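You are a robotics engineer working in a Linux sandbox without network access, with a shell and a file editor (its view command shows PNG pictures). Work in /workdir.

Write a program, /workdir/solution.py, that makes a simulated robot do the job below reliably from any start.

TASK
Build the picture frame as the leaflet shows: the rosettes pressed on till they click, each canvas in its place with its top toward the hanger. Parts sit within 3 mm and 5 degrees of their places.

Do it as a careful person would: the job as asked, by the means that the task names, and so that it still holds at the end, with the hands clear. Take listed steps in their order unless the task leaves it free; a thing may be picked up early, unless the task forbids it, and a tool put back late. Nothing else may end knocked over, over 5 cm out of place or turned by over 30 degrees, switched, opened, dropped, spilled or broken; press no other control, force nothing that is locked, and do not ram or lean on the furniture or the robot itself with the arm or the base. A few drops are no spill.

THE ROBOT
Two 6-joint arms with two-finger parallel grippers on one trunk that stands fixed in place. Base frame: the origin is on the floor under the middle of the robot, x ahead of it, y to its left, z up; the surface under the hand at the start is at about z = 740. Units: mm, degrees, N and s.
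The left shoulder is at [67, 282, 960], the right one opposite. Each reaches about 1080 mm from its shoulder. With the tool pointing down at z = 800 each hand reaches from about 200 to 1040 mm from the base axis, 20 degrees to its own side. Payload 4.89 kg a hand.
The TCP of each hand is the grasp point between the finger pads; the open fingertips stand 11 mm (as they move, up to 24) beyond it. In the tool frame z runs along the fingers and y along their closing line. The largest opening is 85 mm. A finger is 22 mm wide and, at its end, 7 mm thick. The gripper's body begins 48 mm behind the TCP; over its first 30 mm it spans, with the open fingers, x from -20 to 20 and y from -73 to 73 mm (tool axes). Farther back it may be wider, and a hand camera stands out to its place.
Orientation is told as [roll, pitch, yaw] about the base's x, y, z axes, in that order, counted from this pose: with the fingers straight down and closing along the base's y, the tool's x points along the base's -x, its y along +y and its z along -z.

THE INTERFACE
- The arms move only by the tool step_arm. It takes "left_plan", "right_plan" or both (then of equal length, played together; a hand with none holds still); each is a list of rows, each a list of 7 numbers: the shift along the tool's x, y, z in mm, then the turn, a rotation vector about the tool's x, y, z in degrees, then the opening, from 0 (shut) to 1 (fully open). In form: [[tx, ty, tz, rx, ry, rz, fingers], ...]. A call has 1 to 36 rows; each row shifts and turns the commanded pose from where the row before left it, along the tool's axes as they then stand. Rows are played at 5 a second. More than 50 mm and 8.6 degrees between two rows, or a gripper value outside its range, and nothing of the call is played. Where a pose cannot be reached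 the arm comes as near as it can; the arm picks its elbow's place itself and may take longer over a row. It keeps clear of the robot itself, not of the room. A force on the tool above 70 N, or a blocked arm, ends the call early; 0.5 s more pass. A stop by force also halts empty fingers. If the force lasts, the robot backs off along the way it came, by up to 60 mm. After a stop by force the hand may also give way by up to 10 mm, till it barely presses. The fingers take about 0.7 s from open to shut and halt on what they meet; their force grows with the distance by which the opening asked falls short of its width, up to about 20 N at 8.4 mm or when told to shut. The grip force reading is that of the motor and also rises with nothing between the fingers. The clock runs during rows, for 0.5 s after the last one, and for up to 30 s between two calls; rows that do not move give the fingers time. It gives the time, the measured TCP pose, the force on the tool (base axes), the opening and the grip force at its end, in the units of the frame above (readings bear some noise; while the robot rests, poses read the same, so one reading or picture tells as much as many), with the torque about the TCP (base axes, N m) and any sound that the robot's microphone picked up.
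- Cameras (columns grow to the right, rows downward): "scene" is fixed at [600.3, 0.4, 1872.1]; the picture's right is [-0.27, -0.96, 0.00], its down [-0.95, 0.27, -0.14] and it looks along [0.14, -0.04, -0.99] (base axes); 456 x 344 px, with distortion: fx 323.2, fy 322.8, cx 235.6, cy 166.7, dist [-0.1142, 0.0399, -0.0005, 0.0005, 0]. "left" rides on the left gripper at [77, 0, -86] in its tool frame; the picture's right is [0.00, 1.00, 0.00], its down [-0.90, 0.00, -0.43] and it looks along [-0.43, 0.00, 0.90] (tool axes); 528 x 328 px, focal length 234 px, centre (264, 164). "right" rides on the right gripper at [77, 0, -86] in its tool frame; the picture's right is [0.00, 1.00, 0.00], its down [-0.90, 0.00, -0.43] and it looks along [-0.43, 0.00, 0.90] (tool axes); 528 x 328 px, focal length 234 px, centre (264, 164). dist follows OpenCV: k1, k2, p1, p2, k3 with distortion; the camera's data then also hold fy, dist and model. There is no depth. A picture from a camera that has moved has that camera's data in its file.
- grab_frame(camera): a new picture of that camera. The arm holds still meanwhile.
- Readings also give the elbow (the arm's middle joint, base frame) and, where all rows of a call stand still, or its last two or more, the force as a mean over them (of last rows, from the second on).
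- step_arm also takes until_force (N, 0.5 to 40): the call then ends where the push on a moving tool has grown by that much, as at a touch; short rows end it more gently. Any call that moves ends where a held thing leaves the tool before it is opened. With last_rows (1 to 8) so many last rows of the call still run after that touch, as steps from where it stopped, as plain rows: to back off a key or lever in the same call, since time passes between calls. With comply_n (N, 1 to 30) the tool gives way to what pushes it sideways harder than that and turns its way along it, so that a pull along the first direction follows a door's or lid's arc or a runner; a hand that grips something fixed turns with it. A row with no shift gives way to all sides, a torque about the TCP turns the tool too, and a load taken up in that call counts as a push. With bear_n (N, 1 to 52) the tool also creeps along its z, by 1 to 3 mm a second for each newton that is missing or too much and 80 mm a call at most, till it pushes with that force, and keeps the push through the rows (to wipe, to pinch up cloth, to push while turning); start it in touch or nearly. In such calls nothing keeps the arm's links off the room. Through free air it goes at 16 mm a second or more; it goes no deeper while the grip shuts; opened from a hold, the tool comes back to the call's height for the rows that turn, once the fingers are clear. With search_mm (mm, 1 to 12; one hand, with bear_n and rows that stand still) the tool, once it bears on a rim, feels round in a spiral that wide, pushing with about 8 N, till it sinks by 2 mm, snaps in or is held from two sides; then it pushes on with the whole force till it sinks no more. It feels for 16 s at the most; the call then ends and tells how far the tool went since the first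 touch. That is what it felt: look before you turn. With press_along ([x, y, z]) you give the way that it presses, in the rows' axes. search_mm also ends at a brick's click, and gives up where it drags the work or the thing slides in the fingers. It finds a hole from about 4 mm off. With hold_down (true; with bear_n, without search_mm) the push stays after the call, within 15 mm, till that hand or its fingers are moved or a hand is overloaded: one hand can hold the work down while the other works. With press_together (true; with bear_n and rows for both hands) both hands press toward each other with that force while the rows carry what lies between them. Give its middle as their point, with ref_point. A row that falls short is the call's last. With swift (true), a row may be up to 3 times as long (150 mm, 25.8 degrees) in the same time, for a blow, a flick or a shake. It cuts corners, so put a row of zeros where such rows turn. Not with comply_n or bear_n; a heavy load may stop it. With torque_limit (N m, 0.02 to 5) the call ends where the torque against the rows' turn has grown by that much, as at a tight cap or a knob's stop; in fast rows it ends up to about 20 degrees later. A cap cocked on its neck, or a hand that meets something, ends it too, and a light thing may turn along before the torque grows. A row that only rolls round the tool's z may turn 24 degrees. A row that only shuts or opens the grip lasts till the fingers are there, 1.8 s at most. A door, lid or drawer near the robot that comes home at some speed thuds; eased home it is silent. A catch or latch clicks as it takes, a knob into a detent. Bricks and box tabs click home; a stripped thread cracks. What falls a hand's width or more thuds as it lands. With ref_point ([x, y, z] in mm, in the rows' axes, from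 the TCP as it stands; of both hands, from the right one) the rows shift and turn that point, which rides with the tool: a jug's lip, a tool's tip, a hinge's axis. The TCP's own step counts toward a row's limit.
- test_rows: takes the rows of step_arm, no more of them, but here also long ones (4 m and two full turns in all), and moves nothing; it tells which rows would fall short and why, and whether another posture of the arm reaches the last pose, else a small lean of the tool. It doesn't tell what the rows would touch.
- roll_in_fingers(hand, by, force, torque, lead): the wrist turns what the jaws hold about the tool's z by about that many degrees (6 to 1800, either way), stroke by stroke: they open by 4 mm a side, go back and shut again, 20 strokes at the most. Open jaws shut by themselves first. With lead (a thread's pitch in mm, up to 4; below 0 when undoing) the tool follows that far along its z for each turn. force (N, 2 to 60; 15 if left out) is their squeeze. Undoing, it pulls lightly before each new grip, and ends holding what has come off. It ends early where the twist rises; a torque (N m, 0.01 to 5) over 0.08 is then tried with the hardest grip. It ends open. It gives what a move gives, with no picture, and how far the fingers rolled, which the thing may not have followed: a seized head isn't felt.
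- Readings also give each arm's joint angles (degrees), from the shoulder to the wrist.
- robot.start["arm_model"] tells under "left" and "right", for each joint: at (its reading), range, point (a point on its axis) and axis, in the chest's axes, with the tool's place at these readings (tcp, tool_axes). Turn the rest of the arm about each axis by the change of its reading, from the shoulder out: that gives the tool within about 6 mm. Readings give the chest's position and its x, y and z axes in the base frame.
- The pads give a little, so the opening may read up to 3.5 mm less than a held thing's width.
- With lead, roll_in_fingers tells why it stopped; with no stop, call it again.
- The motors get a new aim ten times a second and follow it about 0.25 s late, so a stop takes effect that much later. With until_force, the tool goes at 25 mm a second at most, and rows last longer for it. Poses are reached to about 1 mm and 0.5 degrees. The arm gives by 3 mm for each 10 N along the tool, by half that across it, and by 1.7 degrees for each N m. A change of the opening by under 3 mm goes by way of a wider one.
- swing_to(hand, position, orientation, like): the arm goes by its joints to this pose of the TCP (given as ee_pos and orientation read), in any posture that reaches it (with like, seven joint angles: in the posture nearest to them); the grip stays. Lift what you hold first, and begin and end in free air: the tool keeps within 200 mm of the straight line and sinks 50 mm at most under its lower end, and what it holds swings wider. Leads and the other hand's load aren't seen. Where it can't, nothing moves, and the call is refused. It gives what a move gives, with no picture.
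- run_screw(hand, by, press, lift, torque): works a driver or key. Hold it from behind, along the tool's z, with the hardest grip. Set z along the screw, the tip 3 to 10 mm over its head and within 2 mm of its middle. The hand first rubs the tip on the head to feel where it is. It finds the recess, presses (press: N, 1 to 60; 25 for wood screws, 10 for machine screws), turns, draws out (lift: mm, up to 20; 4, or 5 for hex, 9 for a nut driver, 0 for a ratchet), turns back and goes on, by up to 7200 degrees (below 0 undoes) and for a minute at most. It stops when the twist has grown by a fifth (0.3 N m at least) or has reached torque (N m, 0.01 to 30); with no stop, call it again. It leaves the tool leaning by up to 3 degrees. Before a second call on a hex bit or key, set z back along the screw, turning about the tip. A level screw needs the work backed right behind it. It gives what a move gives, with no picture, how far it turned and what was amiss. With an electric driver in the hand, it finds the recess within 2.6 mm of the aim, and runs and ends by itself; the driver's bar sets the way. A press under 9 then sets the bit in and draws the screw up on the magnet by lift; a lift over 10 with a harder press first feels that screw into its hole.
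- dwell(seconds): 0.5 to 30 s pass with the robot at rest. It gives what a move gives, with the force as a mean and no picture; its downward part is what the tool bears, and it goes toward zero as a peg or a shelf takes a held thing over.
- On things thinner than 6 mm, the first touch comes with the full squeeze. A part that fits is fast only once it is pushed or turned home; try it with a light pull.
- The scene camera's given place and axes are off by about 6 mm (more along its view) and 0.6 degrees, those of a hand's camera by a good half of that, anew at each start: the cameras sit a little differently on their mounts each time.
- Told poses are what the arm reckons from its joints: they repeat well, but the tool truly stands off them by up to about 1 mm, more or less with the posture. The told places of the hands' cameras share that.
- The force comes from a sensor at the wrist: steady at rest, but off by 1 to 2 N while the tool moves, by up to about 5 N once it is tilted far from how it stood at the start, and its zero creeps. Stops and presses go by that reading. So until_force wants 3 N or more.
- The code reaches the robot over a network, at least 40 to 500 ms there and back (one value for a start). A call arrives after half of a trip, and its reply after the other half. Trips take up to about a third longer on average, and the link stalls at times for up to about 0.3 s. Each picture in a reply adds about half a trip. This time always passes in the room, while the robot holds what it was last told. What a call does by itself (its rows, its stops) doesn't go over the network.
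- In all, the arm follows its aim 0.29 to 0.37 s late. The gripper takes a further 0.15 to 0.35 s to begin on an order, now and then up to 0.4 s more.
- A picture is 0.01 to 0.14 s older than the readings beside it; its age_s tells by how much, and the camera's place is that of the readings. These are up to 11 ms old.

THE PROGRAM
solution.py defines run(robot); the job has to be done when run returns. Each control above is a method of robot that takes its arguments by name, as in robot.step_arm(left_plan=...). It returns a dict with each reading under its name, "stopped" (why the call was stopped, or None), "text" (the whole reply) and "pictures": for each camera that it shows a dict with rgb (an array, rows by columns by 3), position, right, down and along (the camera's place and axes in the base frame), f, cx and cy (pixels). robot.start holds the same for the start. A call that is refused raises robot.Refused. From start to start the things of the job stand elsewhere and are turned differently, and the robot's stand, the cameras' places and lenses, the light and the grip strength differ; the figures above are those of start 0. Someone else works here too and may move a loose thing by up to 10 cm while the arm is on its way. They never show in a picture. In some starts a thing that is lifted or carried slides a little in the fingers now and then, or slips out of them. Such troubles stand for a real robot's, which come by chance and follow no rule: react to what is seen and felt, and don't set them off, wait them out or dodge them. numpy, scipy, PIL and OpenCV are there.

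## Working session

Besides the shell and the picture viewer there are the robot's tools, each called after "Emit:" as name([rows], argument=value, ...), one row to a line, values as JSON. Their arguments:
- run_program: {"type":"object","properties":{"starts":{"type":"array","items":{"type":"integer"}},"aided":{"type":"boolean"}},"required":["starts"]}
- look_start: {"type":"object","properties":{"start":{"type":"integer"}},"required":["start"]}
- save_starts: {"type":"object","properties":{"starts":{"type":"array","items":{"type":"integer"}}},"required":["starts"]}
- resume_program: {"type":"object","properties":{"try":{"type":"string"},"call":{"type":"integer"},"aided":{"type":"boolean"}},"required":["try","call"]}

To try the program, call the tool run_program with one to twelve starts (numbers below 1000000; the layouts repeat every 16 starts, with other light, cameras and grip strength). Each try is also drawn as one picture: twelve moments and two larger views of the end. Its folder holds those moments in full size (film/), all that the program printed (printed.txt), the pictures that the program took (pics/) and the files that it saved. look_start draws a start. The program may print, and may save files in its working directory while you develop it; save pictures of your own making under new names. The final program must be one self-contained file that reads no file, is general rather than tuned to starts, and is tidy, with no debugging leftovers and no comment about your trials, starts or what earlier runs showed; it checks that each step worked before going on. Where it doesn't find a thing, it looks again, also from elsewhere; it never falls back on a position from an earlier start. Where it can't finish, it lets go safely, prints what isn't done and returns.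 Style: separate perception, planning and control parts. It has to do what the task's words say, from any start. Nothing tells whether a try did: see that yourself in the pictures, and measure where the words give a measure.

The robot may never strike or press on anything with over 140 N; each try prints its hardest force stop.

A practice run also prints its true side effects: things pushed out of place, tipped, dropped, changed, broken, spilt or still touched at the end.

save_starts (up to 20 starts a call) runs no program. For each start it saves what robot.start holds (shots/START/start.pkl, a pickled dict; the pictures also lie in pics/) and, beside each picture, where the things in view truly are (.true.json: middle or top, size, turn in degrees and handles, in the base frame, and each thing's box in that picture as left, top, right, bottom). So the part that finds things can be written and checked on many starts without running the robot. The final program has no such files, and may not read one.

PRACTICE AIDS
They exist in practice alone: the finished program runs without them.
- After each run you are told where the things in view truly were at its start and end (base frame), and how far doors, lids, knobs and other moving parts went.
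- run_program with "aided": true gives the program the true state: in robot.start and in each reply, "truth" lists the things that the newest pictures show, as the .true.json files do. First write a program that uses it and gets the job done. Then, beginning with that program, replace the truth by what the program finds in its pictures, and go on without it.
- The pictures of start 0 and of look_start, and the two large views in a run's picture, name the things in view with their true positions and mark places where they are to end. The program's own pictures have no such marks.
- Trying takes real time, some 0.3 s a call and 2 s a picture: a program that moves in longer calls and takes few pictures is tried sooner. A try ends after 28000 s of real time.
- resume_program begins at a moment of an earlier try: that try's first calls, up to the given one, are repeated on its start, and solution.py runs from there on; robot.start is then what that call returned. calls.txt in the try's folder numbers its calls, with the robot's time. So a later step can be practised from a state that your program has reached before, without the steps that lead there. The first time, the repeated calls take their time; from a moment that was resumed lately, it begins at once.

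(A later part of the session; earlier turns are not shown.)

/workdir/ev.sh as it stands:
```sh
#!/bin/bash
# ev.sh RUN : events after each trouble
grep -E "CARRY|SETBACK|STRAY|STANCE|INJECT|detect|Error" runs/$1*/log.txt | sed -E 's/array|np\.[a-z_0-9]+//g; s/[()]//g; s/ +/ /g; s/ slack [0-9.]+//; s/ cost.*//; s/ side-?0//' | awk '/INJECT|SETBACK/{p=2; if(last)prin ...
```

Emit:
run_program(starts=[48,49,51,53,57,61,64,66,69,55], aided=true)

```text
start 48: the program ran to its end; ended at 1331 s after 566 calls; force stops 0; side effects: none; picture: runs/023_start48/film.png
truly, at the start (base frame, mm): backing board middle [906.0, -50.0, 754.0], turned -90.0 degrees; long frame rail middle [715.0, -81.0, 747.0], turned -85.0 degrees; short frame rail middle [936.0, -232.0, 747.0], turned 2.0 degrees; long frame rail middle [782.0, -15.0, 747.0], turned -89.0 degrees; short frame rail middle [917.0, -326.0, 747.0], turned -41.0 degrees; long divider middle [1041.0, 38.0, 746.0], turned -86.0 degrees; short divider middle [751.0, -367.0, 746.0], turned -122.0 degrees; short divider middle [716.0, -512.0, 746.0], turned 74.0 degrees; small hill canvas middle [751.0, 299.0, 749.0], turned -105.0 degrees; small palm canvas middle [982.0, 162.0, 749.0], turned 88.0 degrees; small sunflower canvas middle [1008.0, 365.0, 749.0], turned -40.0 degrees; small harbour canvas middle [726.0, 188.0, 749.0], turned 136.0 degrees; small cat canvas middle [867.0, 262.0, 749.0], turned 4.0 degrees; small poppy canvas middle [891.0, 165.0, 749.0], turned 132.0 degrees; corner rosette middle [787.0, -267.0, 747.0], turned -52.0 degrees; corner rosette middle [975.0, -495.0, 747.0], turned 52.0 degrees
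truly, at the end (base frame, mm): backing board middle [903.0, -58.0, 754.0], turned -83.0 degrees; long frame rail middle [824.0, -68.0, 755.0], turned 97.0 degrees; short frame rail middle [907.0, -186.0, 755.0], turned 7.0 degrees; long frame rail middle [960.0, -52.0, 755.0], turned -83.0 degrees; short frame rail middle [878.0, 67.0, 755.0], turned -173.0 degrees; long divider middle [891.0, -59.0, 754.0], turned -83.0 degrees; short divider middle [887.0, -20.0, 754.0], turned -173.0 degrees; short divider middle [896.0, -99.0, 754.0], turned 6.0 degrees; small hill canvas middle [913.0, 24.0, 760.0], turned -83.0 degrees; small palm canvas middle [920.0, -56.0, 760.0], turned -84.0 degrees; small sunflower canvas middle [931.0, -136.0, 760.0], turned -82.0 degrees; small harbour canvas middle [852.0, 17.0, 760.0], turned -83.0 degrees; small cat canvas middle [861.0, -62.0, 760.0], turned -83.0 degrees; small poppy canvas middle [870.0, -142.0, 760.0], turned -83.0 degrees; corner rosette middle [810.0, 59.0, 769.0], turned -130.0 degrees; corner rosette middle [945.0, 75.0, 769.0], turned 141.0 degrees
the long rail has left the fingers
the rosette has left the fingers
the short divider has left the fingers
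the harbour canvas has left the fingers
the hill canvas has left the fingers
the frame is built
calls 566 views 177 real 1889s (steps 1492 pics 230 cpu 126 mem 366)

start 49: the program ran to its end; ended at 1416 s after 605 calls; force stops 0; side effects: none; picture: runs/023_start49/film.png
truly, at the start (base frame, mm): backing board middle [856.0, 8.0, 754.0], turned -90.0 degrees; long frame rail middle [669.0, -48.0, 747.0], turned 85.0 degrees; short frame rail middle [862.0, -206.0, 747.0], turned 4.0 degrees; long frame rail middle [731.0, 2.0, 747.0], turned -90.0 degrees; short frame rail middle [879.0, -260.0, 747.0], turned 0.0 degrees; long divider middle [994.0, -16.0, 746.0], turned -97.0 degrees; short divider middle [840.0, -318.0, 746.0], turned 8.0 degrees; short divider middle [756.0, -431.0, 746.0], turned -149.0 degrees; small hill canvas middle [785.0, 301.0, 749.0], turned -58.0 degrees; small palm canvas middle [942.0, 194.0, 749.0], turned -1.0 degrees; small sunflower canvas middle [890.0, 307.0, 749.0], turned -156.0 degrees; small harbour canvas middle [863.0, 406.0, 749.0], turned -60.0 degrees; small cat canvas middle [675.0, 379.0, 749.0], turned 8.0 degrees; small poppy canvas middle [685.0, 215.0, 749.0], turned -70.0 degrees; corner rosette middle [1105.0, -207.0, 747.0], turned 145.0 degrees; corner rosette middle [726.0, -190.0, 747.0], turned 39.0 degrees
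truly, at the end (base frame, mm): backing board middle [856.0, 8.0, 754.0], turned -91.0 degrees; long frame rail middle [777.0, 10.0, 755.0], turned -91.0 degrees; short frame rail middle [843.0, -119.0, 755.0], turned -1.0 degrees; long frame rail middle [913.0, 7.0, 755.0], turned 89.0 degrees; short frame rail middle [847.0, 136.0, 755.0], turned 179.0 degrees; long divider middle [845.0, 9.0, 754.0], turned 89.0 degrees; short divider middle [844.0, -31.0, 754.0], turned 179.0 degrees; short divider middle [845.0, 49.0, 754.0], turned 179.0 degrees; small hill canvas middle [877.0, 88.0, 760.0], turned -91.0 degrees; small palm canvas middle [875.0, 10.0, 760.0], turned -91.0 degrees; small sunflower canvas middle [873.0, -71.0, 760.0], turned -91.0 degrees; small harbour canvas middle [816.0, 90.0, 760.0], turned -91.0 degrees; small cat canvas middle [814.0, 9.0, 760.0], turned -91.0 degrees; small poppy canvas middle [813.0, -72.0, 760.0], turned -91.0 degrees; corner rosette middle [780.0, 137.0, 769.0], turned -136.0 degrees; corner rosette middle [915.0, 135.0, 769.0], turned 89.0 degrees
the long rail has left the fingers
the long rail is not where it was
the long rail on its back is not where it was
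the fingers did not get round the short rail
the rosette has left the fingers
the long divider has left the fingers
the hill canvas has left the fingers
the frame is built
calls 605 views 191 real 2094s (steps 1604 pics 217 cpu 205 mem 382)

start 51: the program ran to its end; ended at 2465 s after 1103 calls; force stops 0; side effects: none; picture: runs/023_start51/film.png
truly, at the start (base frame, mm): backing board middle [856.0, 0.0, 754.0], turned -90.0 degrees; long frame rail middle [663.0, -31.0, 747.0], turned -89.0 degrees; short frame rail middle [963.0, -204.0, 747.0], turned 1.0 degrees; long frame rail middle [728.0, -1.0, 747.0], turned -93.0 degrees; short frame rail middle [917.0, -283.0, 747.0], turned -18.0 degrees; long divider middle [1003.0, 22.0, 746.0], turned 89.0 degrees; short divider middle [1027.0, -372.0, 746.0], turned -180.0 degrees; short divider middle [702.0, -369.0, 746.0], turned 158.0 degrees; small hill canvas middle [940.0, 283.0, 749.0], turned 121.0 degrees; small palm canvas middle [713.0, 198.0, 749.0], turned 105.0 degrees; small sunflower canvas middle [706.0, 359.0, 749.0], turned -96.0 degrees; small harbour canvas middle [906.0, 191.0, 749.0], turned -16.0 degrees; small cat canvas middle [802.0, 422.0, 749.0], turned 26.0 degrees; small poppy canvas middle [815.0, 215.0, 749.0], turned 88.0 degrees; corner rosette middle [674.0, -459.0, 747.0], turned -123.0 degrees; corner rosette middle [809.0, -229.0, 747.0], turned -160.0 degrees
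truly, at the end (base frame, mm): backing board middle [904.0, 0.0, 754.0], turned -90.0 degrees; long frame rail middle [961.0, 0.0, 755.0], turned 90.0 degrees; short frame rail middle [893.0, 128.0, 755.0], turned 0.0 degrees; long frame rail middle [825.0, 1.0, 755.0], turned 90.0 degrees; short frame rail middle [892.0, -127.0, 755.0], turned 0.0 degrees; long divider middle [892.0, 1.0, 754.0], turned 90.0 degrees; short divider middle [893.0, 40.0, 754.0], turned 179.0 degrees; short divider middle [893.0, -39.0, 754.0], turned 0.0 degrees; small hill canvas middle [924.0, 81.0, 760.0], turned -90.0 degrees; small palm canvas middle [923.0, 0.0, 760.0], turned -91.0 degrees; small sunflower canvas middle [1023.0, 350.0, 749.0], turned -79.0 degrees; small harbour canvas middle [862.0, 81.0, 760.0], turned -90.0 degrees; small cat canvas middle [863.0, 1.0, 760.0], turned -91.0 degrees; small poppy canvas middle [863.0, -80.0, 760.0], turned -90.0 degrees; corner rosette middle [825.0, -127.0, 769.0], turned 136.0 degrees; corner rosette middle [826.0, 128.0, 769.0], turned 134.0 degrees
the short rail has left the fingers
the short rail is not where it was
the rosette has left the fingers
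the short divider is not where it was
the short divider has left the fingers
the left short divider does not go in
the sunflower canvas has left the fingers
no way to fetch the sunflower canvas
no way to fetch the sunflower canvas
no way to fetch the sunflower canvas
no way to fetch the sunflower canvas
no way to fetch the sunflower canvas
no way to fetch the sunflower canvas
no way to fetch the sunflower canvas
no way to fetch the sunflower canvas
no way to fetch the sunflower canvas
no way to fetch the sunflower canvas
no way to fetch the sunflower canvas
no way to fetch the sunflower canvas
no way to fetch the sunflower canvas
no way to fetch the sunflower canvas
no way to fetch the sunflower canvas
not done: sunflower canvas
calls 1103 views 427 real 3438s (steps 2615 pics 404 cpu 364 mem 708)

start 53: the program ran to its end; ended at 1584 s after 670 calls; force stops 0; side effects: none; picture: runs/023_start53/film.png
truly, at the start (base frame, mm): backing board middle [844.0, -28.0, 754.0], turned -88.0 degrees; long frame rail middle [651.0, -118.0, 747.0], turned -89.0 degrees; short frame rail middle [699.0, -363.0, 747.0], turned 71.0 degrees; long frame rail middle [707.0, -58.0, 747.0], turned -89.0 degrees; short frame rail middle [885.0, -279.0, 747.0], turned -12.0 degrees; long divider middle [990.0, -104.0, 746.0], turned 81.0 degrees; short divider middle [1019.0, -302.0, 746.0], turned 108.0 degrees; short divider middle [1006.0, -440.0, 746.0], turned 80.0 degrees; small hill canvas middle [925.0, 383.0, 749.0], turned 161.0 degrees; small palm canvas middle [663.0, 145.0, 749.0], turned 11.0 degrees; small sunflower canvas middle [990.0, 135.0, 749.0], turned -94.0 degrees; small harbour canvas middle [961.0, 280.0, 749.0], turned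 -91.0 degrees; small cat canvas middle [876.0, 201.0, 749.0], turned 110.0 degrees; small poppy canvas middle [693.0, 259.0, 749.0], turned 151.0 degrees; corner rosette middle [773.0, -401.0, 747.0], turned 89.0 degrees; corner rosette middle [768.0, -543.0, 747.0], turned -170.0 degrees
truly, at the end (base frame, mm): backing board middle [844.0, -28.0, 754.0], turned -88.0 degrees; long frame rail middle [901.0, -26.0, 755.0], turned 92.0 degrees; short frame rail middle [829.0, 100.0, 755.0], turned 2.0 degrees; long frame rail middle [765.0, -30.0, 755.0], turned 92.0 degrees; short frame rail middle [837.0, -156.0, 755.0], turned -178.0 degrees; long divider middle [832.0, -27.0, 754.0], turned 92.0 degrees; short divider middle [831.0, 12.0, 754.0], turned 2.0 degrees; short divider middle [834.0, -67.0, 754.0], turned 2.0 degrees; small hill canvas middle [861.0, 53.0, 760.0], turned -89.0 degrees; small palm canvas middle [863.0, -26.0, 760.0], turned -89.0 degrees; small sunflower canvas middle [865.0, -106.0, 760.0], turned -88.0 degrees; small harbour canvas middle [799.0, 52.0, 760.0], turned -88.0 degrees; small cat canvas middle [802.0, -28.0, 760.0], turned -88.0 degrees; small poppy canvas middle [804.0, -107.0, 760.0], turned -88.0 degrees; corner rosette middle [761.0, 97.0, 769.0], turned -1.0 degrees; corner rosette middle [770.0, -158.0, 769.0], turned 91.0 degrees
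the short rail has left the fingers
the rosette has left the fingers
the rosette on its back is not where it was
the short divider has left the fingers
the short divider has left the fingers
the fingers did not get round the short divider on its side
the fingers did not get round the short divider on its side
the fingers did not get round the short divider on its side
the fingers did not get round the short divider on its side
the poppy canvas has left the fingers
the frame is built
calls 670 views 211 real 2268s (steps 1814 pics 232 cpu 182 mem 401)

start 57: the program ran to its end; ended at 1079 s after 517 calls; force stops 0; side effects: none; picture: runs/023_start57/film.png
truly, at the start (base frame, mm): backing board middle [853.0, 56.0, 754.0], turned -90.0 degrees; long frame rail middle [650.0, 17.0, 747.0], turned 78.0 degrees; short frame rail middle [753.0, -433.0, 747.0], turned 136.0 degrees; long frame rail middle [729.0, 43.0, 747.0], turned -88.0 degrees; short frame rail middle [939.0, -177.0, 747.0], turned 8.0 degrees; long divider middle [918.0, -115.0, 746.0], turned -177.0 degrees; short divider middle [837.0, -317.0, 746.0], turned 4.0 degrees; short divider middle [681.0, -297.0, 746.0], turned -1.0 degrees; small hill canvas middle [824.0, 299.0, 749.0], turned 41.0 degrees; small palm canvas middle [678.0, 239.0, 749.0], turned -100.0 degrees; small sunflower canvas middle [698.0, 377.0, 749.0], turned -55.0 degrees; small harbour canvas middle [973.0, 246.0, 749.0], turned -160.0 degrees; small cat canvas middle [993.0, 397.0, 749.0], turned -141.0 degrees; small poppy canvas middle [759.0, 494.0, 749.0], turned -123.0 degrees; corner rosette middle [819.0, -200.0, 747.0], turned -41.0 degrees; corner rosette middle [930.0, -315.0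, 747.0], turned 167.0 degrees
truly, at the end (base frame, mm): backing board middle [909.0, 51.0, 754.0], turned -102.0 degrees; long frame rail middle [965.0, 40.0, 755.0], turned -102.0 degrees; short frame rail middle [925.0, 178.0, 755.0], turned -12.0 degrees; long frame rail middle [832.0, 68.0, 755.0], turned 78.0 degrees; short frame rail middle [873.0, -71.0, 755.0], turned -12.0 degrees; long divider middle [898.0, 54.0, 754.0], turned -102.0 degrees; short divider middle [890.0, 15.0, 754.0], turned 168.0 degrees; short divider middle [906.0, 93.0, 754.0], turned -12.0 degrees; small hill canvas middle [943.0, 126.0, 760.0], turned -102.0 degrees; small palm canvas middle [927.0, 47.0, 760.0], turned -102.0 degrees; small sunflower canvas middle [910.0, -31.0, 760.0], turned -102.0 degrees; small harbour canvas middle [884.0, 138.0, 760.0], turned -102.0 degrees; small cat canvas middle [869.0, 60.0, 760.0], turned -102.0 degrees; small poppy canvas middle [851.0, -19.0, 760.0], turned -102.0 degrees; corner rosette middle [806.0, -57.0, 769.0], turned -147.0 degrees; corner rosette middle [939.0, -85.0, 769.0], turned 77.0 degrees
the right camera's views of the board do not agree
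the short rail has left the fingers
the rosette has left the fingers
the long divider has left the fingers
the sunflower canvas has left the fingers
the frame is built
calls 517 views 170 real 1625s (steps 1270 pics 191 cpu 139 mem 355)

start 61: the program ran to its end; ended at 1505 s after 596 calls; force stops 0; side effects: none; picture: runs/023_start61/film.png
truly, at the start (base frame, mm): backing board middle [869.0, -20.0, 754.0], turned -90.0 degrees; long frame rail middle [661.0, -32.0, 747.0], turned -88.0 degrees; short frame rail middle [925.0, -211.0, 747.0], turned 1.0 degrees; long frame rail middle [741.0, -26.0, 747.0], turned -87.0 degrees; short frame rail middle [875.0, -293.0, 747.0], turned 6.0 degrees; long divider middle [1007.0, -3.0, 746.0], turned 88.0 degrees; short divider middle [960.0, -408.0, 746.0], turned -17.0 degrees; short divider middle [768.0, -372.0, 746.0], turned 91.0 degrees; small hill canvas middle [701.0, 398.0, 749.0], turned -107.0 degrees; small palm canvas middle [817.0, 317.0, 749.0], turned -8.0 degrees; small sunflower canvas middle [834.0, 468.0, 749.0], turned 121.0 degrees; small harbour canvas middle [927.0, 359.0, 749.0], turned 179.0 degrees; small cat canvas middle [883.0, 202.0, 749.0], turned -2.0 degrees; small poppy canvas middle [987.0, 192.0, 749.0], turned 156.0 degrees; corner rosette middle [691.0, -354.0, 747.0], turned -23.0 degrees; corner rosette middle [673.0, -211.0, 747.0], turned 50.0 degrees
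truly, at the end (base frame, mm): backing board middle [868.0, -20.0, 754.0], turned -90.0 degrees; long frame rail middle [925.0, -20.0, 755.0], turned 90.0 degrees; short frame rail middle [857.0, -147.0, 755.0], turned 0.0 degrees; long frame rail middle [789.0, -19.0, 755.0], turned 90.0 degrees; short frame rail middle [858.0, 108.0, 755.0], turned 0.0 degrees; long divider middle [856.0, -18.0, 754.0], turned 90.0 degrees; short divider middle [856.0, -59.0, 755.0], turned 180.0 degrees; short divider middle [857.0, 21.0, 755.0], turned 0.0 degrees; small hill canvas middle [887.0, 61.0, 760.0], turned -90.0 degrees; small palm canvas middle [887.0, -19.0, 760.0], turned -91.0 degrees; small sunflower canvas middle [885.0, -99.0, 760.0], turned -90.0 degrees; small harbour canvas middle [826.0, 62.0, 760.0], turned -90.0 degrees; small cat canvas middle [826.0, -18.0, 760.0], turned -91.0 degrees; small poppy canvas middle [826.0, -98.0, 760.0], turned -90.0 degrees; corner rosette middle [789.0, -147.0, 769.0], turned -91.0 degrees; corner rosette middle [925.0, 107.0, 769.0], turned -46.0 degrees
the short rail has left the fingers
the rosette is not where it was
the rosette has left the fingers
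the long divider has left the fingers
the harbour canvas has left the fingers
the frame is built
calls 596 views 182 real 2131s (steps 1717 pics 224 cpu 146 mem 373)

start 64: the program ran to its end; ended at 1482 s after 492 calls; force stops 0; side effects: none; picture: runs/023_start64/film.png
truly, at the start (base frame, mm): backing board middle [906.0, -50.0, 754.0], turned -90.0 degrees; long frame rail middle [715.0, -81.0, 747.0], turned -85.0 degrees; short frame rail middle [936.0, -232.0, 747.0], turned 2.0 degrees; long frame rail middle [782.0, -15.0, 747.0], turned -89.0 degrees; short frame rail middle [917.0, -326.0, 747.0], turned -41.0 degrees; long divider middle [1041.0, 38.0, 746.0], turned -86.0 degrees; short divider middle [751.0, -367.0, 746.0], turned -122.0 degrees; short divider middle [716.0, -512.0, 746.0], turned 74.0 degrees; small hill canvas middle [751.0, 299.0, 749.0], turned -105.0 degrees; small palm canvas middle [982.0, 162.0, 749.0], turned 88.0 degrees; small sunflower canvas middle [1008.0, 365.0, 749.0], turned -40.0 degrees; small harbour canvas middle [726.0, 188.0, 749.0], turned 136.0 degrees; small cat canvas middle [867.0, 262.0, 749.0], turned 4.0 degrees; small poppy canvas middle [891.0, 165.0, 749.0], turned 132.0 degrees; corner rosette middle [787.0, -267.0, 747.0], turned -52.0 degrees; corner rosette middle [975.0, -495.0, 747.0], turned 52.0 degrees
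truly, at the end (base frame, mm): backing board middle [906.0, -50.0, 754.0], turned -90.0 degrees; long frame rail middle [828.0, -50.0, 755.0], turned 90.0 degrees; short frame rail middle [936.0, -232.0, 747.0], turned 2.0 degrees; long frame rail middle [875.0, 210.0, 762.0], turned -121.0 degrees; short frame rail middle [917.0, -326.0, 747.0], turned -41.0 degrees; long divider middle [1041.0, 38.0, 746.0], turned -86.0 degrees; short divider middle [751.0, -367.0, 746.0], turned -122.0 degrees; short divider middle [716.0, -512.0, 746.0], turned 74.0 degrees; small hill canvas middle [751.0, 299.0, 749.0], turned -105.0 degrees; small palm canvas middle [982.0, 162.0, 749.0], turned 88.0 degrees; small sunflower canvas middle [1008.0, 365.0, 749.0], turned -40.0 degrees; small harbour canvas middle [726.0, 188.0, 749.0], turned 136.0 degrees; small cat canvas middle [867.0, 262.0, 749.0], turned 4.0 degrees; small poppy canvas middle [905.0, 160.0, 749.0], turned 137.0 degrees; corner rosette middle [787.0, -267.0, 747.0], turned -52.0 degrees; corner rosette middle [975.0, -495.0, 747.0], turned 52.0 degrees
the long rail has left the fingers
no way to fetch the top rail
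no way to fetch the top rail
no way to fetch the top rail
no way to fetch the top rail
no way to fetch the top rail
no way to fetch the top rail
no way to fetch the top rail
no way to fetch the top rail
the fingers missed the long rail on its side
no way to fetch the top rail
no way to fetch the top rail
no way to fetch the top rail
no way to fetch the top rail
not done: top rail, left rail, right rail, bottom left rosette, top left rosette, bottom right rosette, top right rosette, long divider, left short divider, right short divider, hill canvas, palm canvas, sunflower canvas, harbour canvas, cat canvas, poppy canvas
calls 492 views 219 real 2064s (steps 1310 pics 259 cpu 430 mem 421)

start 66: the program ran to its end; ended at 1224 s after 530 calls; force stops 0; side effects: none; picture: runs/023_start66/film.png
truly, at the start (base frame, mm): backing board middle [852.0, 106.0, 754.0], turned -90.0 degrees; long frame rail middle [665.0, 85.0, 747.0], turned -93.0 degrees; short frame rail middle [881.0, -140.0, 747.0], turned 6.0 degrees; long frame rail middle [727.0, 122.0, 747.0], turned -93.0 degrees; short frame rail middle [727.0, -410.0, 747.0], turned 74.0 degrees; long divider middle [989.0, 73.0, 746.0], turned 84.0 degrees; short divider middle [891.0, -336.0, 746.0], turned -83.0 degrees; short divider middle [735.0, -131.0, 746.0], turned -46.0 degrees; small hill canvas middle [811.0, 348.0, 749.0], turned 177.0 degrees; small palm canvas middle [665.0, 379.0, 749.0], turned 138.0 degrees; small sunflower canvas middle [930.0, 570.0, 749.0], turned -14.0 degrees; small harbour canvas middle [1057.0, 356.0, 749.0], turned 168.0 degrees; small cat canvas middle [950.0, 424.0, 749.0], turned -115.0 degrees; small poppy canvas middle [738.0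, 563.0, 749.0], turned 119.0 degrees; corner rosette middle [740.0, -234.0, 747.0], turned -95.0 degrees; corner rosette middle [762.0, -290.0, 747.0], turned 101.0 degrees
truly, at the end (base frame, mm): backing board middle [852.0, 106.0, 754.0], turned -91.0 degrees; long frame rail middle [773.0, 107.0, 755.0], turned 89.0 degrees; short frame rail middle [843.0, 234.0, 755.0], turned -1.0 degrees; long frame rail middle [909.0, 106.0, 755.0], turned -91.0 degrees; short frame rail middle [839.0, -21.0, 755.0], turned 0.0 degrees; long divider middle [841.0, 106.0, 754.0], turned -91.0 degrees; short divider middle [840.0, 67.0, 754.0], turned 179.0 degrees; short divider middle [842.0, 146.0, 754.0], turned -1.0 degrees; small hill canvas middle [873.0, 187.0, 760.0], turned -91.0 degrees; small palm canvas middle [871.0, 106.0, 760.0], turned -91.0 degrees; small sunflower canvas middle [870.0, 27.0, 760.0], turned -91.0 degrees; small harbour canvas middle [811.0, 187.0, 760.0], turned -91.0 degrees; small cat canvas middle [810.0, 107.0, 760.0], turned -91.0 degrees; small poppy canvas middle [809.0, 28.0, 760.0], turned -91.0 degrees; corner rosette middle [775.0, 235.0, 769.0], turned -136.0 degrees; corner rosette middle [772.0, -20.0, 769.0], turned -1.0 degrees
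the long rail has left the fingers
the rosette has left the fingers
the long divider has left the fingers
the short divider has left the fingers
the frame is built
calls 530 views 164 real 1843s (steps 1460 pics 186 cpu 150 mem 350)

start 69: the program ran to its end; ended at 1460 s after 579 calls; force stops 0; side effects: none; picture: runs/023_start69/film.png
truly, at the start (base frame, mm): backing board middle [844.0, -28.0, 754.0], turned -88.0 degrees; long frame rail middle [651.0, -118.0, 747.0], turned -89.0 degrees; short frame rail middle [699.0, -363.0, 747.0], turned 71.0 degrees; long frame rail middle [707.0, -58.0, 747.0], turned -89.0 degrees; short frame rail middle [885.0, -279.0, 747.0], turned -12.0 degrees; long divider middle [990.0, -103.0, 746.0], turned 81.0 degrees; short divider middle [1019.0, -302.0, 746.0], turned 108.0 degrees; short divider middle [1006.0, -440.0, 746.0], turned 80.0 degrees; small hill canvas middle [925.0, 384.0, 749.0], turned 161.0 degrees; small palm canvas middle [663.0, 145.0, 749.0], turned 11.0 degrees; small sunflower canvas middle [990.0, 136.0, 749.0], turned -94.0 degrees; small harbour canvas middle [961.0, 281.0, 749.0], turned -91.0 degrees; small cat canvas middle [876.0, 201.0, 749.0], turned 110.0 degrees; small poppy canvas middle [693.0, 259.0, 749.0], turned 151.0 degrees; corner rosette middle [773.0, -401.0, 747.0], turned 89.0 degrees; corner rosette middle [768.0, -543.0, 747.0], turned -170.0 degrees
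truly, at the end (base frame, mm): backing board middle [844.0, -28.0, 754.0], turned -88.0 degrees; long frame rail middle [900.0, -26.0, 755.0], turned 92.0 degrees; short frame rail middle [837.0, -155.0, 755.0], turned 2.0 degrees; long frame rail middle [764.0, -30.0, 755.0], turned 92.0 degrees; short frame rail middle [828.0, 100.0, 755.0], turned -178.0 degrees; long divider middle [832.0, -27.0, 754.0], turned 92.0 degrees; short divider middle [833.0, -67.0, 754.0], turned -178.0 degrees; short divider middle [831.0, 12.0, 754.0], turned 2.0 degrees; small hill canvas middle [860.0, 53.0, 760.0], turned -88.0 degrees; small palm canvas middle [862.0, -26.0, 760.0], turned -88.0 degrees; small sunflower canvas middle [865.0, -106.0, 760.0], turned -88.0 degrees; small harbour canvas middle [799.0, 51.0, 760.0], turned -88.0 degrees; small cat canvas middle [801.0, -28.0, 760.0], turned -88.0 degrees; small poppy canvas middle [805.0, -107.0, 760.0], turned -88.0 degrees; corner rosette middle [896.0, 101.0, 769.0], turned 2.0 degrees; corner rosette middle [761.0, 97.0, 769.0], turned 91.0 degrees
the short rail has left the fingers
the rosette has left the fingers
the short divider has left the fingers
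the sunflower canvas has left the fingers
the frame is built
calls 579 views 180 real 2026s (steps 1621 pics 239 cpu 124 mem 370)

start 55: the program ran to its end; ended at 1594 s after 664 calls; force stops 0; side effects: none; picture: runs/023_start55/film.png
truly, at the start (base frame, mm): backing board middle [872.0, -45.0, 754.0], turned -89.0 degrees; long frame rail middle [649.0, -69.0, 747.0], turned -93.0 degrees; short frame rail middle [1044.0, -230.0, 747.0], turned 94.0 degrees; long frame rail middle [734.0, -76.0, 747.0], turned -87.0 degrees; short frame rail middle [708.0, -497.0, 747.0], turned 130.0 degrees; long divider middle [1012.0, -16.0, 746.0], turned -93.0 degrees; short divider middle [1015.0, -404.0, 746.0], turned -152.0 degrees; short divider middle [888.0, -473.0, 746.0], turned 0.0 degrees; small hill canvas middle [852.0, 420.0, 749.0], turned -51.0 degrees; small palm canvas middle [678.0, 151.0, 749.0], turned -142.0 degrees; small sunflower canvas middle [1010.0, 364.0, 749.0], turned -61.0 degrees; small harbour canvas middle [904.0, 197.0, 749.0], turned -93.0 degrees; small cat canvas middle [788.0, 318.0, 749.0], turned -120.0 degrees; small poppy canvas middle [800.0, 179.0, 749.0], turned 42.0 degrees; corner rosette middle [909.0, -293.0, 747.0], turned 9.0 degrees; corner rosette middle [710.0, -381.0, 747.0], turned -136.0 degrees
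truly, at the end (base frame, mm): backing board middle [864.0, -84.0, 754.0], turned -89.0 degrees; long frame rail middle [785.0, -86.0, 755.0], turned 91.0 degrees; short frame rail middle [851.0, 44.0, 755.0], turned 1.0 degrees; long frame rail middle [921.0, -83.0, 755.0], turned 91.0 degrees; short frame rail middle [856.0, -212.0, 755.0], turned 1.0 degrees; long divider middle [853.0, -83.0, 754.0], turned 91.0 degrees; short divider middle [852.0, -44.0, 754.0], turned 1.0 degrees; short divider middle [853.0, -123.0, 754.0], turned 1.0 degrees; small hill canvas middle [881.0, -3.0, 760.0], turned -89.0 degrees; small palm canvas middle [883.0, -82.0, 760.0], turned -89.0 degrees; small sunflower canvas middle [885.0, -162.0, 760.0], turned -89.0 degrees; small harbour canvas middle [821.0, -4.0, 760.0], turned -89.0 degrees; small cat canvas middle [823.0, -83.0, 760.0], turned -89.0 degrees; small poppy canvas middle [823.0, -163.0, 760.0], turned -89.0 degrees; corner rosette middle [923.0, -210.0, 769.0], turned -90.0 degrees; corner rosette middle [788.0, -213.0, 769.0], turned 136.0 degrees
the right camera's views of the board do not agree
the short rail has left the fingers
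the rosette has left the fingers
the short divider has left the fingers
the left arm was stopped: stopped in row 9 (left hand): the held thing left the tool; the commanded pose is now the measured one
the left arm was stopped: stopped in row 13 (left hand): the held thing left the tool; the commanded pose is now the measured one
the frame is built
calls 664 views 208 real 2251s (steps 1823 pics 262 cpu 133 mem 399)
```

```bash
cd /workdir; for s in 51 64; do echo "== $s"; W=260 ./ev.sh 023_start$s | awk '/INJECT/{buf=""} {buf=buf"\n"$0} END{print buf}' | grep -v "detect \[\]" | head -14; done; grep -h "DRAG\|INJECT [hf]" runs/023*/log.txt | cut -c1-130
```

```text
== 51

[615] INJECT canvas part level [957. 298.]
[616] SETBACK the sunflower canvas has left the fingers
[622] STRAY sunflower canvas [209, 210, 211] []
[645] STRAY sunflower canvas [220, 221, 222] ['sunflower canvas', [849.57, -38.73, 768.2 ], -91, 'tilt', 0, 0.06]
[645] STRAY sunflower canvas [212, 213, 214, 215, 216, 217, 218, 219] ['sunflower canvas', [ 739.47, -705.43, 740. ], 180, 'tilt', 0, 0.18, 'sunflower canvas', [ 785.94, -708.75, 740. ], -173, 'tilt', 0, 0.05, 'sunflower canvas', [ 786.44, -694.04, 740. ], 180
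[645] CARRY hill canvas [939.75 282.06] left x0 yaw0 lean0 w50 -> 'spot', [940., 240.], -45
[682] STRAY sunflower canvas [234, 235, 236] ['sunflower canvas', [850.61, 78.64, 767.68], -84, 'tilt', 0, 0.22]
[682] STRAY sunflower canvas [226, 227, 228, 229, 230, 231, 232, 233] ['sunflower canvas', [ 789.65, -705.68, 740. ], 177, 'tilt', 0, 0.33, 'sunflower canvas', [ 799.55, -688.08, 740. ], 179, 'tilt', 0, 0.29, 'sunflower canvas', [ 782.2 , -704.51, 740. ], 127,
[689] STANCE hill canvas [237, 238, 239] [940. 240.] z0.0 tilt 0 0.91
[696] STANCE sunflower canvas [240, 241, 242] [ 790. -708.] z0.0 tilt 0 0.03
[696] STRAY sunflower canvas [240, 241, 242] ['sunflower canvas', [ 792.76, -728.51, 740. ], -171, 'tilt', 0, 0.08, 'sunflower canvas', [ 792.71, -728.67, 740. ], -170, 'tilt', 0, 0.08]
[696] CARRY hill canvas [939.53 240.4 ] left x3 yaw0 lean-15 w50 -> hill canvas
[735] STRAY sunflower canvas [256, 257, 258] ['sunflower canvas', [889.83, 86.68, 768.59], -3, 'tilt', 0, 0.11, 'sunflower canvas', [898.39, 3.31, 768.73], -1, 'tilt', 0, 0.03]
== 64

[89] INJECT long rail part level [857. 238.]
[90] SETBACK the long rail has left the fingers
[96] STRAY long rail [35, 36, 37] ['long rail on its back', [887.02, 223.71, 757.4 ], -123, 'tilt', 0, 0.39, 'long rail on its back', [887. , 223.69, 757.4 ], -123, 'tilt', 0, 0.39, 'long rail on its side', [885.31, 233.36, 757.4 ], 58, 'tilt', 0, 0.43]
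[104] STANCE long rail on its back [38, 39, 40] [883. 229.] z17.4 tilt 0 0.35
[104] STRAY long rail [38, 39, 40] ['long rail on its side', [882.44, 220.53, 757.4 ], 62, 'tilt', 0, 0.39, 'long rail', [872.82, 209.67, 757.4 ], 58, 'tilt', 0, 0.41, 'long rail on its side', [898.54, 252.98, 757.4 ], -119, 'tilt', 0, 0.31]
[127] STRAY long rail [49, 50, 51] ['long rail', [874.33, 212.72, 757.4 ], 60, 'tilt', 0, 0.48]
[134] STANCE long rail on its side [52, 53, 54] [881. 217.] z17.4 tilt 0 0.41
[134] STRAY long rail [52, 53, 54] ['long rail on its side', [880.57, 216.81, 757.4 ], 62, 'tilt', 0, 0.41, 'long rail on its side', [880.86, 216.86, 757.4 ], 62, 'tilt', 0, 0.41]
[151] detect ['long rail', [875.0, 209.0], 59, 0.64]
[158] STANCE long rail [63, 64, 65] [879. 216.] z17.4 tilt 0 0.30
[158] STRAY long rail [63, 64, 65] ['long rail', [879.38, 219.94, 757.4 ], 59, 'tilt', 0, 0.31, 'long rail', [878.23, 216.04, 757.4 ], 62, 'tilt', 0, 0.3]
[175] detect ['long rail', [874.0, 209.0], 59, 0.67]
[182] STANCE long rail [74, 75, 76] [878. 216.] z17.4 tilt 0 0.33
[64] INJECT hem
[64] CARRY DRAG palm canvas [985.56 159.24 783.53] left [ -1.   -35.99   0.  ]
[101] INJECT frame away
[101] CARRY DRAG frame [862.92 -46.28 776.48] right [45.  0.  0.]
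[66] INJECT hem
[66] CARRY DRAG short rail [ 879.5  -260.07  777.8 ] right [-0.23 24.    0.  ]
[165] INJECT frame away
[165] CARRY DRAG frame [814.51   8.86 774.21] left [45.  0.  0.]
[196] CARRY DRAG short rail [ 861.96 -206.57  777.8 ] right [-0.67  9.98  0.  ]
[349] CARRY DRAG rosette on its back [817.27 447.79 782.13] left [-3.12  9.5   0.  ]
[67] INJECT hem
[67] CARRY DRAG poppy canvas [814.65 214.04 781.5 ] left [-35.13 -32.71   0.  ]
[549] INJECT frame away
[549] CARRY DRAG frame [814.98   3.77 777.42] right [65.  0.  0.]
[68] INJECT hem
[68] CARRY DRAG rosette [ 773.59 -401.37  772.7 ] right [-59.99  -0.86   0.  ]
[220] CARRY DRAG rosette on its side [ 902.97 -116.76  793.62] right [-61.76  -5.46   0.  ]
[427] CARRY DRAG short divider [877.07  24.75 787.61] left [-17.98  -0.82   0.  ]
[440] CARRY DRAG short divider on its side [875.16  24.57 782.95] left [-9.99 -0.43  0.  ]
[552] INJECT frame away
[552] CARRY DRAG frame [804.25 -27.98 792.47] left [45.  0.  0.]
[100] INJECT hem
[100] CARRY DRAG rosette [ 729.06 -251.47  772.7 ] right [36.14 25.1   0.  ]
[109] INJECT frame away
[109] CARRY DRAG frame [825.85 -88.67 774.07] right [45.  0.  0.]
[106] INJECT hem
[106] CARRY DRAG cat canvas [989.99 400.65 783.77] left [83.53 -8.84  0.  ]
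[248] INJECT frame away
[248] CARRY DRAG frame [867.65  62.81 774.27] left [30.  0.  0.]
[69] INJECT hem
[69] CARRY DRAG rosette [ 868.  -432.   772.7] right [79.66  7.35  0.  ]
[66] INJECT hem
[66] CARRY DRAG rosette [ 883.51 -435.22  772.7 ] right [65.3  46.22  0.  ]
[70] INJECT hem
[70] CARRY DRAG long rail [726.86 121.58 777.8 ] left [11.98 -0.65  0.  ]
[70] INJECT hem
[70] CARRY DRAG rosette [ 773.21 -399.88  772.7 ] right [-43.15  41.69   0.  ]
[78] INJECT frame away
[78] CARRY DRAG frame [802.75 -28.82 774.98] left [45.  0.  0.]
[228] CARRY DRAG rosette on its back [ 873.54 -126.36  792.3 ] right [-24.24  17.67   0.  ]
```

```bash
cd /workdir && python3 dv.py 023_start51 1.1 3 209p 210p 211p; cp tmp/a.png tmp/b.png; python3 dv.py 023_start64 1.1 3 38p 39p 40p;  python3 -c "
import cv2,numpy as np
cv2.imwrite('/workdir/tmp/a.png',np.vstack([cv2.imread('/workdir/tmp/b.png'),cv2.imread('/workdir/tmp/a.png')]))"; grep -E "^\[(61[0-9]|62[0-3])\]" runs/023_start51/log.txt | grep -v "step" | cut -c1-170 | head -30; for s in 48 55 57; do echo == $s; W=150 ./ev.sh 023_start$s | grep -iE "board|frame|calib" | head -8; grep -E "calibrate|detect \[\('board" runs/023_start$s/log.txt | cut -c1-170; done
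```

```text
[612]    look 208
[612]    lying sunflower canvas [208] sup 0.91 moved [-0.03 -0.16  0.    0.    0.    0.22] at [706.63 358.47 740.  ] -95.9
[612]    motif sunflower canvas [0.93 0.96]
[615] INJECT canvas part level [957. 298.]
[616] SETBACK the sunflower canvas has left the fingers
[618]    look 209
[618]    lying sunflower canvas [209] sup 0.17 moved [-9.29 -7.87  0.    0.    0.   -4.69] at [982.55  54.57 740.  ] -89.7
[618]    motif sunflower canvas [0.46 0.84]
[618]    lying sunflower canvas [209] sup 0.24 moved [ 4.62 -7.69  0.    0.    0.    2.37] at [983.14  82.07 740.  ] -92.6
[618]    motif sunflower canvas [0.47 0.86]
[618] detect []
[620]    look 210
[620]    lying sunflower canvas [209, 210] sup 0.17 moved [-9.29 -7.87  0.    0.    0.   -4.69] at [982.55  54.57 740.  ] -89.7
[620]    motif sunflower canvas [0.46 0.84]
[620]    lying sunflower canvas [209, 210] sup 0.24 moved [ 4.62 -7.69  0.    0.    0.    2.37] at [983.14  82.07 740.  ] -92.6
[620]    motif sunflower canvas [0.47 0.86]
[620] detect []
[622]    look 211
[622]    lying sunflower canvas [209, 211] sup 0.17 moved [-6.6  -8.98  0.    0.    0.   -2.09] at [981.67  51.79 740.  ] -87.1
[622]    motif sunflower canvas [0.42 0.83]
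[622]    lying sunflower canvas [209, 211] sup 0.11 moved [4.16 8.05 0.   0.   0.   0.55] at [996.85  81.15 740.  ] -94.5
[622]    motif sunflower canvas [0.4  0.83]
[622] detect []
[622]    fitted sunflower canvas [209, 210, 211] sup 0.00 moved [0. 0. 0. 0. 0. 0.] at [921.84 -79.33 750.94] -90.3
[622]    motif sunflower canvas [0. 0.]
[622]    motif sunflower canvas [0. 0.]
[622]    motif sunflower canvas [0. 0.]
[622] STRAY sunflower canvas [209, 210, 211] []
== 48
[101] INJECT frame away
[101] CARRY DRAG frame [862.92 -46.28 776.48] right [45. 0. 0.]
[205] INJECT rosette frame tilted [902. 48.]
[407] INJECT canvas frame level [886. 60.]
[18] detect [('board', [890.0, -53.0], 90, 0.78)]
[34] calibrate 8 (array([894.89, -50.24, 740.14]), np.float64(90.11744151420895)) [-1.16 -0.25 -2.   -0.09  0.52  0.27]
[51] calibrate 8 (array([894.82, -50.26, 740.06]), np.float64(89.91284791316934)) [ 2.94  3.8   3.74  0.04  0.03 -0.1 ]
== 55
[52] detect ['board', [859.0, -86.0], 92, 0.9]
[109] INJECT frame away
[109] CARRY DRAG frame [825.85 -88.67 774.07] right [45. 0. 0.]
[256] INJECT rosette frame tilted [914. -79.]
[436] INJECT short divider frame tilted [812. 23.]
[18] detect [('board', [863.0, -47.0], 91, 0.78)]
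[34] calibrate 8 None [0. 0. 0. 0. 0. 0.]
[52] detect [('board', [859.0, -86.0], 92, 0.9)]
[68] calibrate 8 (array([855.36, -88.03, 740.17]), np.float64(91.61991956095822)) [-0.12  0.16 -6.57  0.16 -0.06  0.02]
[85] calibrate 8 (array([855.32, -88.07, 740.26]), np.float64(91.50061762311516)) [ 1.   -1.05  3.4   0.19 -0.01  0.09]
== 57
[52] detect ['board', [899.0, 52.0], 78, 0.84]
[142] INJECT short rail frame level [856. -14.]
[220] INJECT rosette frame tilted [858. 69.]
[248] INJECT frame away
[248] CARRY DRAG frame [867.65 62.81 774.27] left [30. 0. 0.]
[449] INJECT canvas frame level [876. 101.]
[18] detect [('board', [846.0, 57.0], 90, 0.79)]
[34] calibrate 8 None [0. 0. 0. 0. 0. 0.]
[52] detect [('board', [899.0, 52.0], 78, 0.84)]
[68] calibrate 8 (array([900.75,  52.35, 740.29]), np.float64(78.12087535879418)) [ 0.79 -1.64 -0.01  0.17  0.14  0.38]
[85] calibrate 8 (array([900.68,  52.61, 740.07]), np.float64(78.43320500558363)) [ 0.33  2.82 -1.71 -0.14 -0.37 -0.2 ]
```

View /workdir/tmp/a.png

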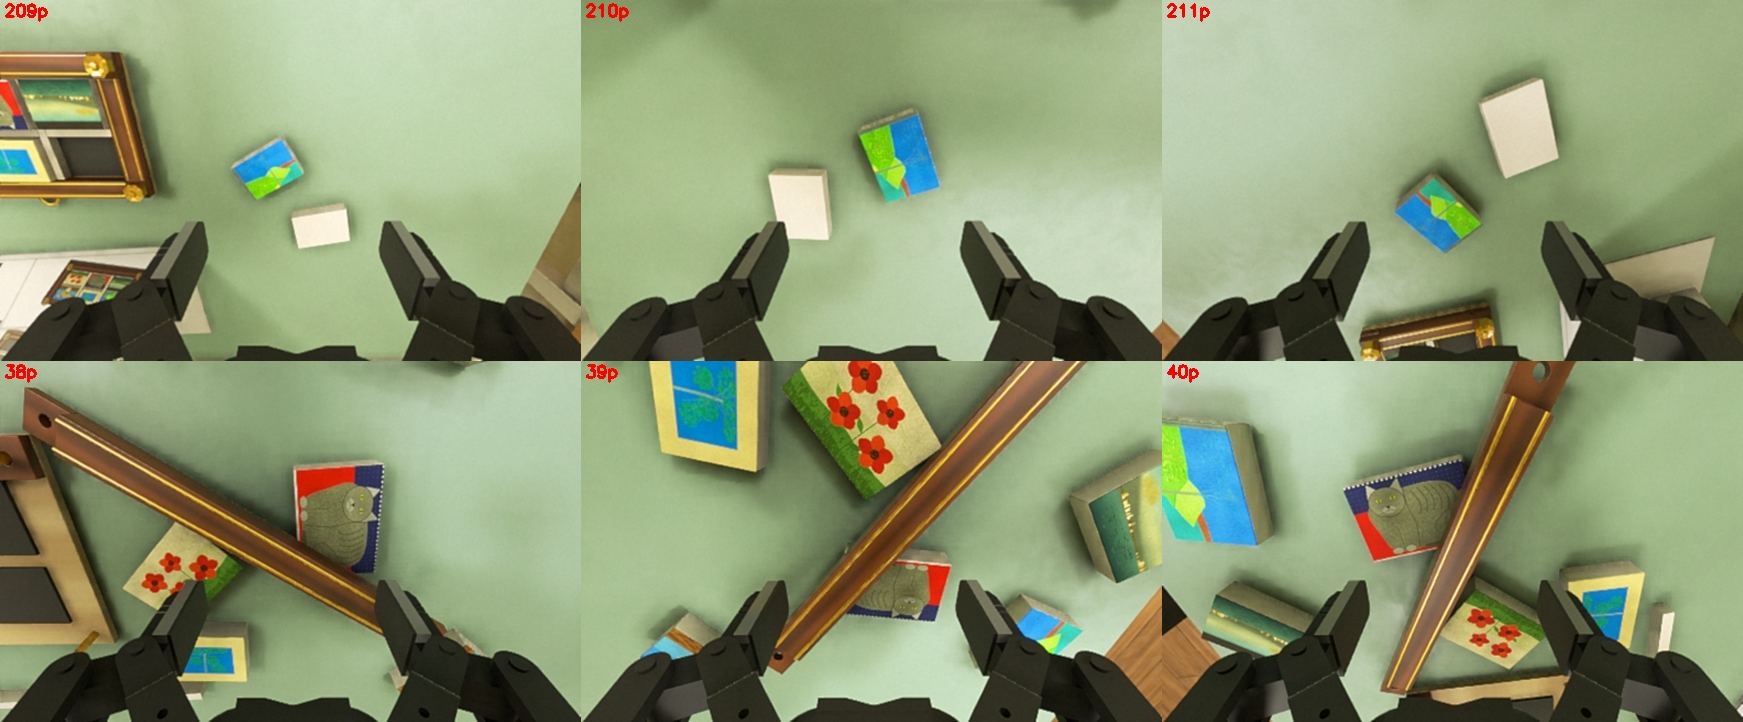

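```bash
cd /workdir && for s in 48 49 51 53 55 57 69; do echo == $s; grep -A14 "DRAG frame" runs/023_start$s/log.txt | grep -E "bear_n|until_force': 4|board board" | head -4 | cut -c1-330 | sed -E "s/ +/ /g; s/M \[[^]]*\]//"; done; grep -n "def moved" -A16 src/a_geometry.py
```

```text
== 48
[104] board board [39] sup 0.89 moved [ 0.64 0.71 -0.15 0.06 0.02 0.29] at [893.33 -51.99 739.87] -90.9
[106] step right 11 {'until_force': 4.0} t 295.1 [862.9, -46.6, 776.9] [0.0, 15.0, -91.3] F [-0.8, 0.3, 0.6]  gap 0.0 right joints allow a turn about the tool's z of: [70.0, -270.0] | stopped in row 11 (right hand): the force on the tool changed by as much as was asked; the commanded pose now lies on th
[107] step right 24 {'bear_n': 10} t 300.8 [905.7, -47.0, 773.6] [-0.2, 15.0, -91.3] F [-5.4, 0.0, 9.2]  gap 0.0 right joints allow a turn about the tool's z of: [70.0, -270.0]
[113] board board [40, 41] sup 0.16 moved [ 2.49 10.16 0.22 -0.01 0.04 5.43] at [948.44 -54.64 740.1 ] -85.5
== 49
[167] board board [62] sup 0.94 moved [ 0.1 0.02 0.35 0.02 -0.01 -0.06] at [844.35 8.48 740.14] -90.6
[169] step left 10 {'until_force': 4.0} t 507.1 [815.4, 9.1, 774.5] [0.3, -0.3, -90.9] F [0.8, 0.6, 1.3]  gap 0.0 left joints allow a turn about the tool's z of: [100.0, -240.0] | stopped in row 10 (left hand): the force on the tool changed by as much as was asked; the commanded pose now lies on the row's l
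[170] step left 24 {'bear_n': 10} t 512.6 [858.7, 7.6, 774.7] [0.2, -0.1, -90.9] F [-4.4, 1.4, 10.7]  gap 0.0 left joints allow a turn about the tool's z of: [100.0, -240.0]
[176] board board [63, 64] sup 0.18 moved [ 1.65 11.96 -0.27 0.03 0.06 -1.82] at [901.29 6.71 739.87] -92.4
== 51
[552] board board [189] sup 0.70 moved [ 0.88 -0.2 0.24 0.05 0.06 -0.17] at [844.64 -1.26 741.21] -89.6
[554] step right 10 {'until_force': 4.0} t 1171.2 [815.2, 3.2, 777.1] [-0.1, 15.0, -89.6] F [-0.4, -0.1, 1.6]  gap 0.0 right joints allow a turn about the tool's z of: [60.0, -280.0] | stopped in row 10 (right hand): the force on the tool changed by as much as was asked; the commanded pose now lies on the
[555] step right 32 {'bear_n': 10} t 1178.4 [880.3, 4.2, 776.5] [-0.2, 15.0, -89.7] F [-7.3, -0.9, 9.6]  gap 0.0 right joints allow a turn about the tool's z of: [70.0, -280.0]
[561] board board [190, 191] sup 0.48 moved [ -0.65 -15.45 0.04 0.06 -0.06 -1.01] at [894.18 -0.7 741.26] -90.7
== 53
[554] board board [173] sup 0.91 moved [ 0.14 0.05 0.18 0.07 0.05 -0.03] at [834.07 -27.13 740.8 ] -88.0
[556] step left 10 {'until_force': 4.0} t 1319.8 [804.5, -27.8, 793.0] [0.1, -0.3, -87.9] F [-0.4, -0.6, 0.8]  gap 0.0 left joints allow a turn about the tool's z of: [110.0, -240.0] | stopped in row 9 (left hand): the force on the tool changed by as much as was asked; the commanded pose now lies on the ro
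[557] step left 24 {'bear_n': 10} t 1325.3 [849.3, -28.7, 779.0] [-0.1, -0.1, -88.3] F [-0.6, 0.2, 3.0]  gap 0.0 left joints allow a turn about the tool's z of: [100.0, -240.0]
[563] board board [174, 175] sup 0.20 moved [-1.13 10.38 -0.04 0.02 0.01 0.67] at [889.41 -25.64 740.75] -87.4
== 55
[111] board board [46] sup 0.96 moved [ 0.51 -0.32 0.37 0.08 0. 0.12] at [855.32 -88.46 740. ] -88.4
[113] step right 10 {'until_force': 4.0} t 268.7 [826.1, -88.4, 774.7] [0.0, -0.1, -88.6] F [0.1, -0.1, 0.5]  gap 0.0 right joints allow a turn about the tool's z of: [70.0, -270.0] | stopped in row 10 (right hand): the force on the tool changed by as much as was asked; the commanded pose now lies on the 
[114] step right 24 {'bear_n': 10} t 274.4 [869.2, -86.8, 774.5] [-0.1, 0.0, -88.5] F [-5.6, 0.0, 10.5]  gap 0.0 right joints allow a turn about the tool's z of: [70.0, -270.0]
[120] board board [47, 48] sup 0.24 moved [-1.48 6.13 -0.01 0. 0.04 0.07] at [906.41 -86.8 739.98] -88.4
== 57
[250] board board [88] sup 0.89 moved [ 0.05 -0.26 0.09 0.02 0.02 -0.05] at [900.34 53.56 739.92] -101.5
[252] step left 10 {'until_force': 4.0} t 572.0 [867.1, 63.3, 774.9] [-0.1, 0.1, 48.4] F [-0.7, -0.2, 1.1]  gap 0.0 left joints allow a turn about the tool's z of: [230.0, -110.0] | stopped in row 10 (left hand): the force on the tool changed by as much as was asked; the commanded pose now lies on the row'
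[253] step left 17 {'bear_n': 10} t 576.1 [896.6, 62.3, 774.8] [-0.1, 0.2, 48.3] F [-4.6, -0.4, 10.2]  gap 0.0 left joints allow a turn about the tool's z of: [230.0, -110.0]
[259] board board [89, 90] sup 0.31 moved [ 5.95 -12.42 -0.52 0.02 0.04 0.12] at [916.98 50.2 739.41] -101.4
== 69
[81] board board [30] sup 0.92 moved [ 0.34 -0.08 -0.49 -0. -0.01 -0.14] at [832.5 -28. 740.08] -87.9
[83] step left 11 {'until_force': 4.0} t 220.2 [803.5, -28.1, 774.4] [0.1, 0.3, -87.9] F [0.6, 0.4, 0.7]  gap 0.0 left joints allow a turn about the tool's z of: [110.0, -240.0] | stopped in row 11 (left hand): the force on the tool changed by as much as was asked; the commanded pose now lies on the row'
[84] step left 24 {'bear_n': 10} t 226.0 [846.2, -29.6, 774.3] [0.1, 0.1, -87.9] F [-5.3, -0.4, 10.9]  gap 0.0 left joints allow a turn about the tool's z of: [100.0, -240.0]
[90] board board [31, 32] sup 0.18 moved [-1.4 7.26 0.14 0. -0.03 -0.25] at [884.7 -26.34 740.23] -88.2
184:    def moved(self, place):
185-        """The same body in another frame, all in its main colour."""
186-        shape, table = Shape(), np.array(self.samples)
187-        directions = [table[:, first:first + 3] @ place[:3, :3].T for first in (3, 6, 9)]
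188-        shape.samples = np.hstack([apply(place, table[:, :3]), *directions, table[:, 12:]])
189-        shape.solids = np.sort(apply(place, self.boxes), axis=1)
190-        shape.patches = [(self.patches[0][0], 0, 0, 500, 500)]
191-        return shape
192-
193-    @cached_property
194-    def edges(self):
195-        """Points, tangents, the normals of the two faces, the crease flags and the warm sides."""
196-        table = np.array(self.samples)
197-        return table[:, 0:3], table[:, 3:6], table[:, 6:9], table[:, 9:12], table[:, 12] > 0, table[:, 13]
198-
199-    @cached_property
200-    def boxes(self):
```

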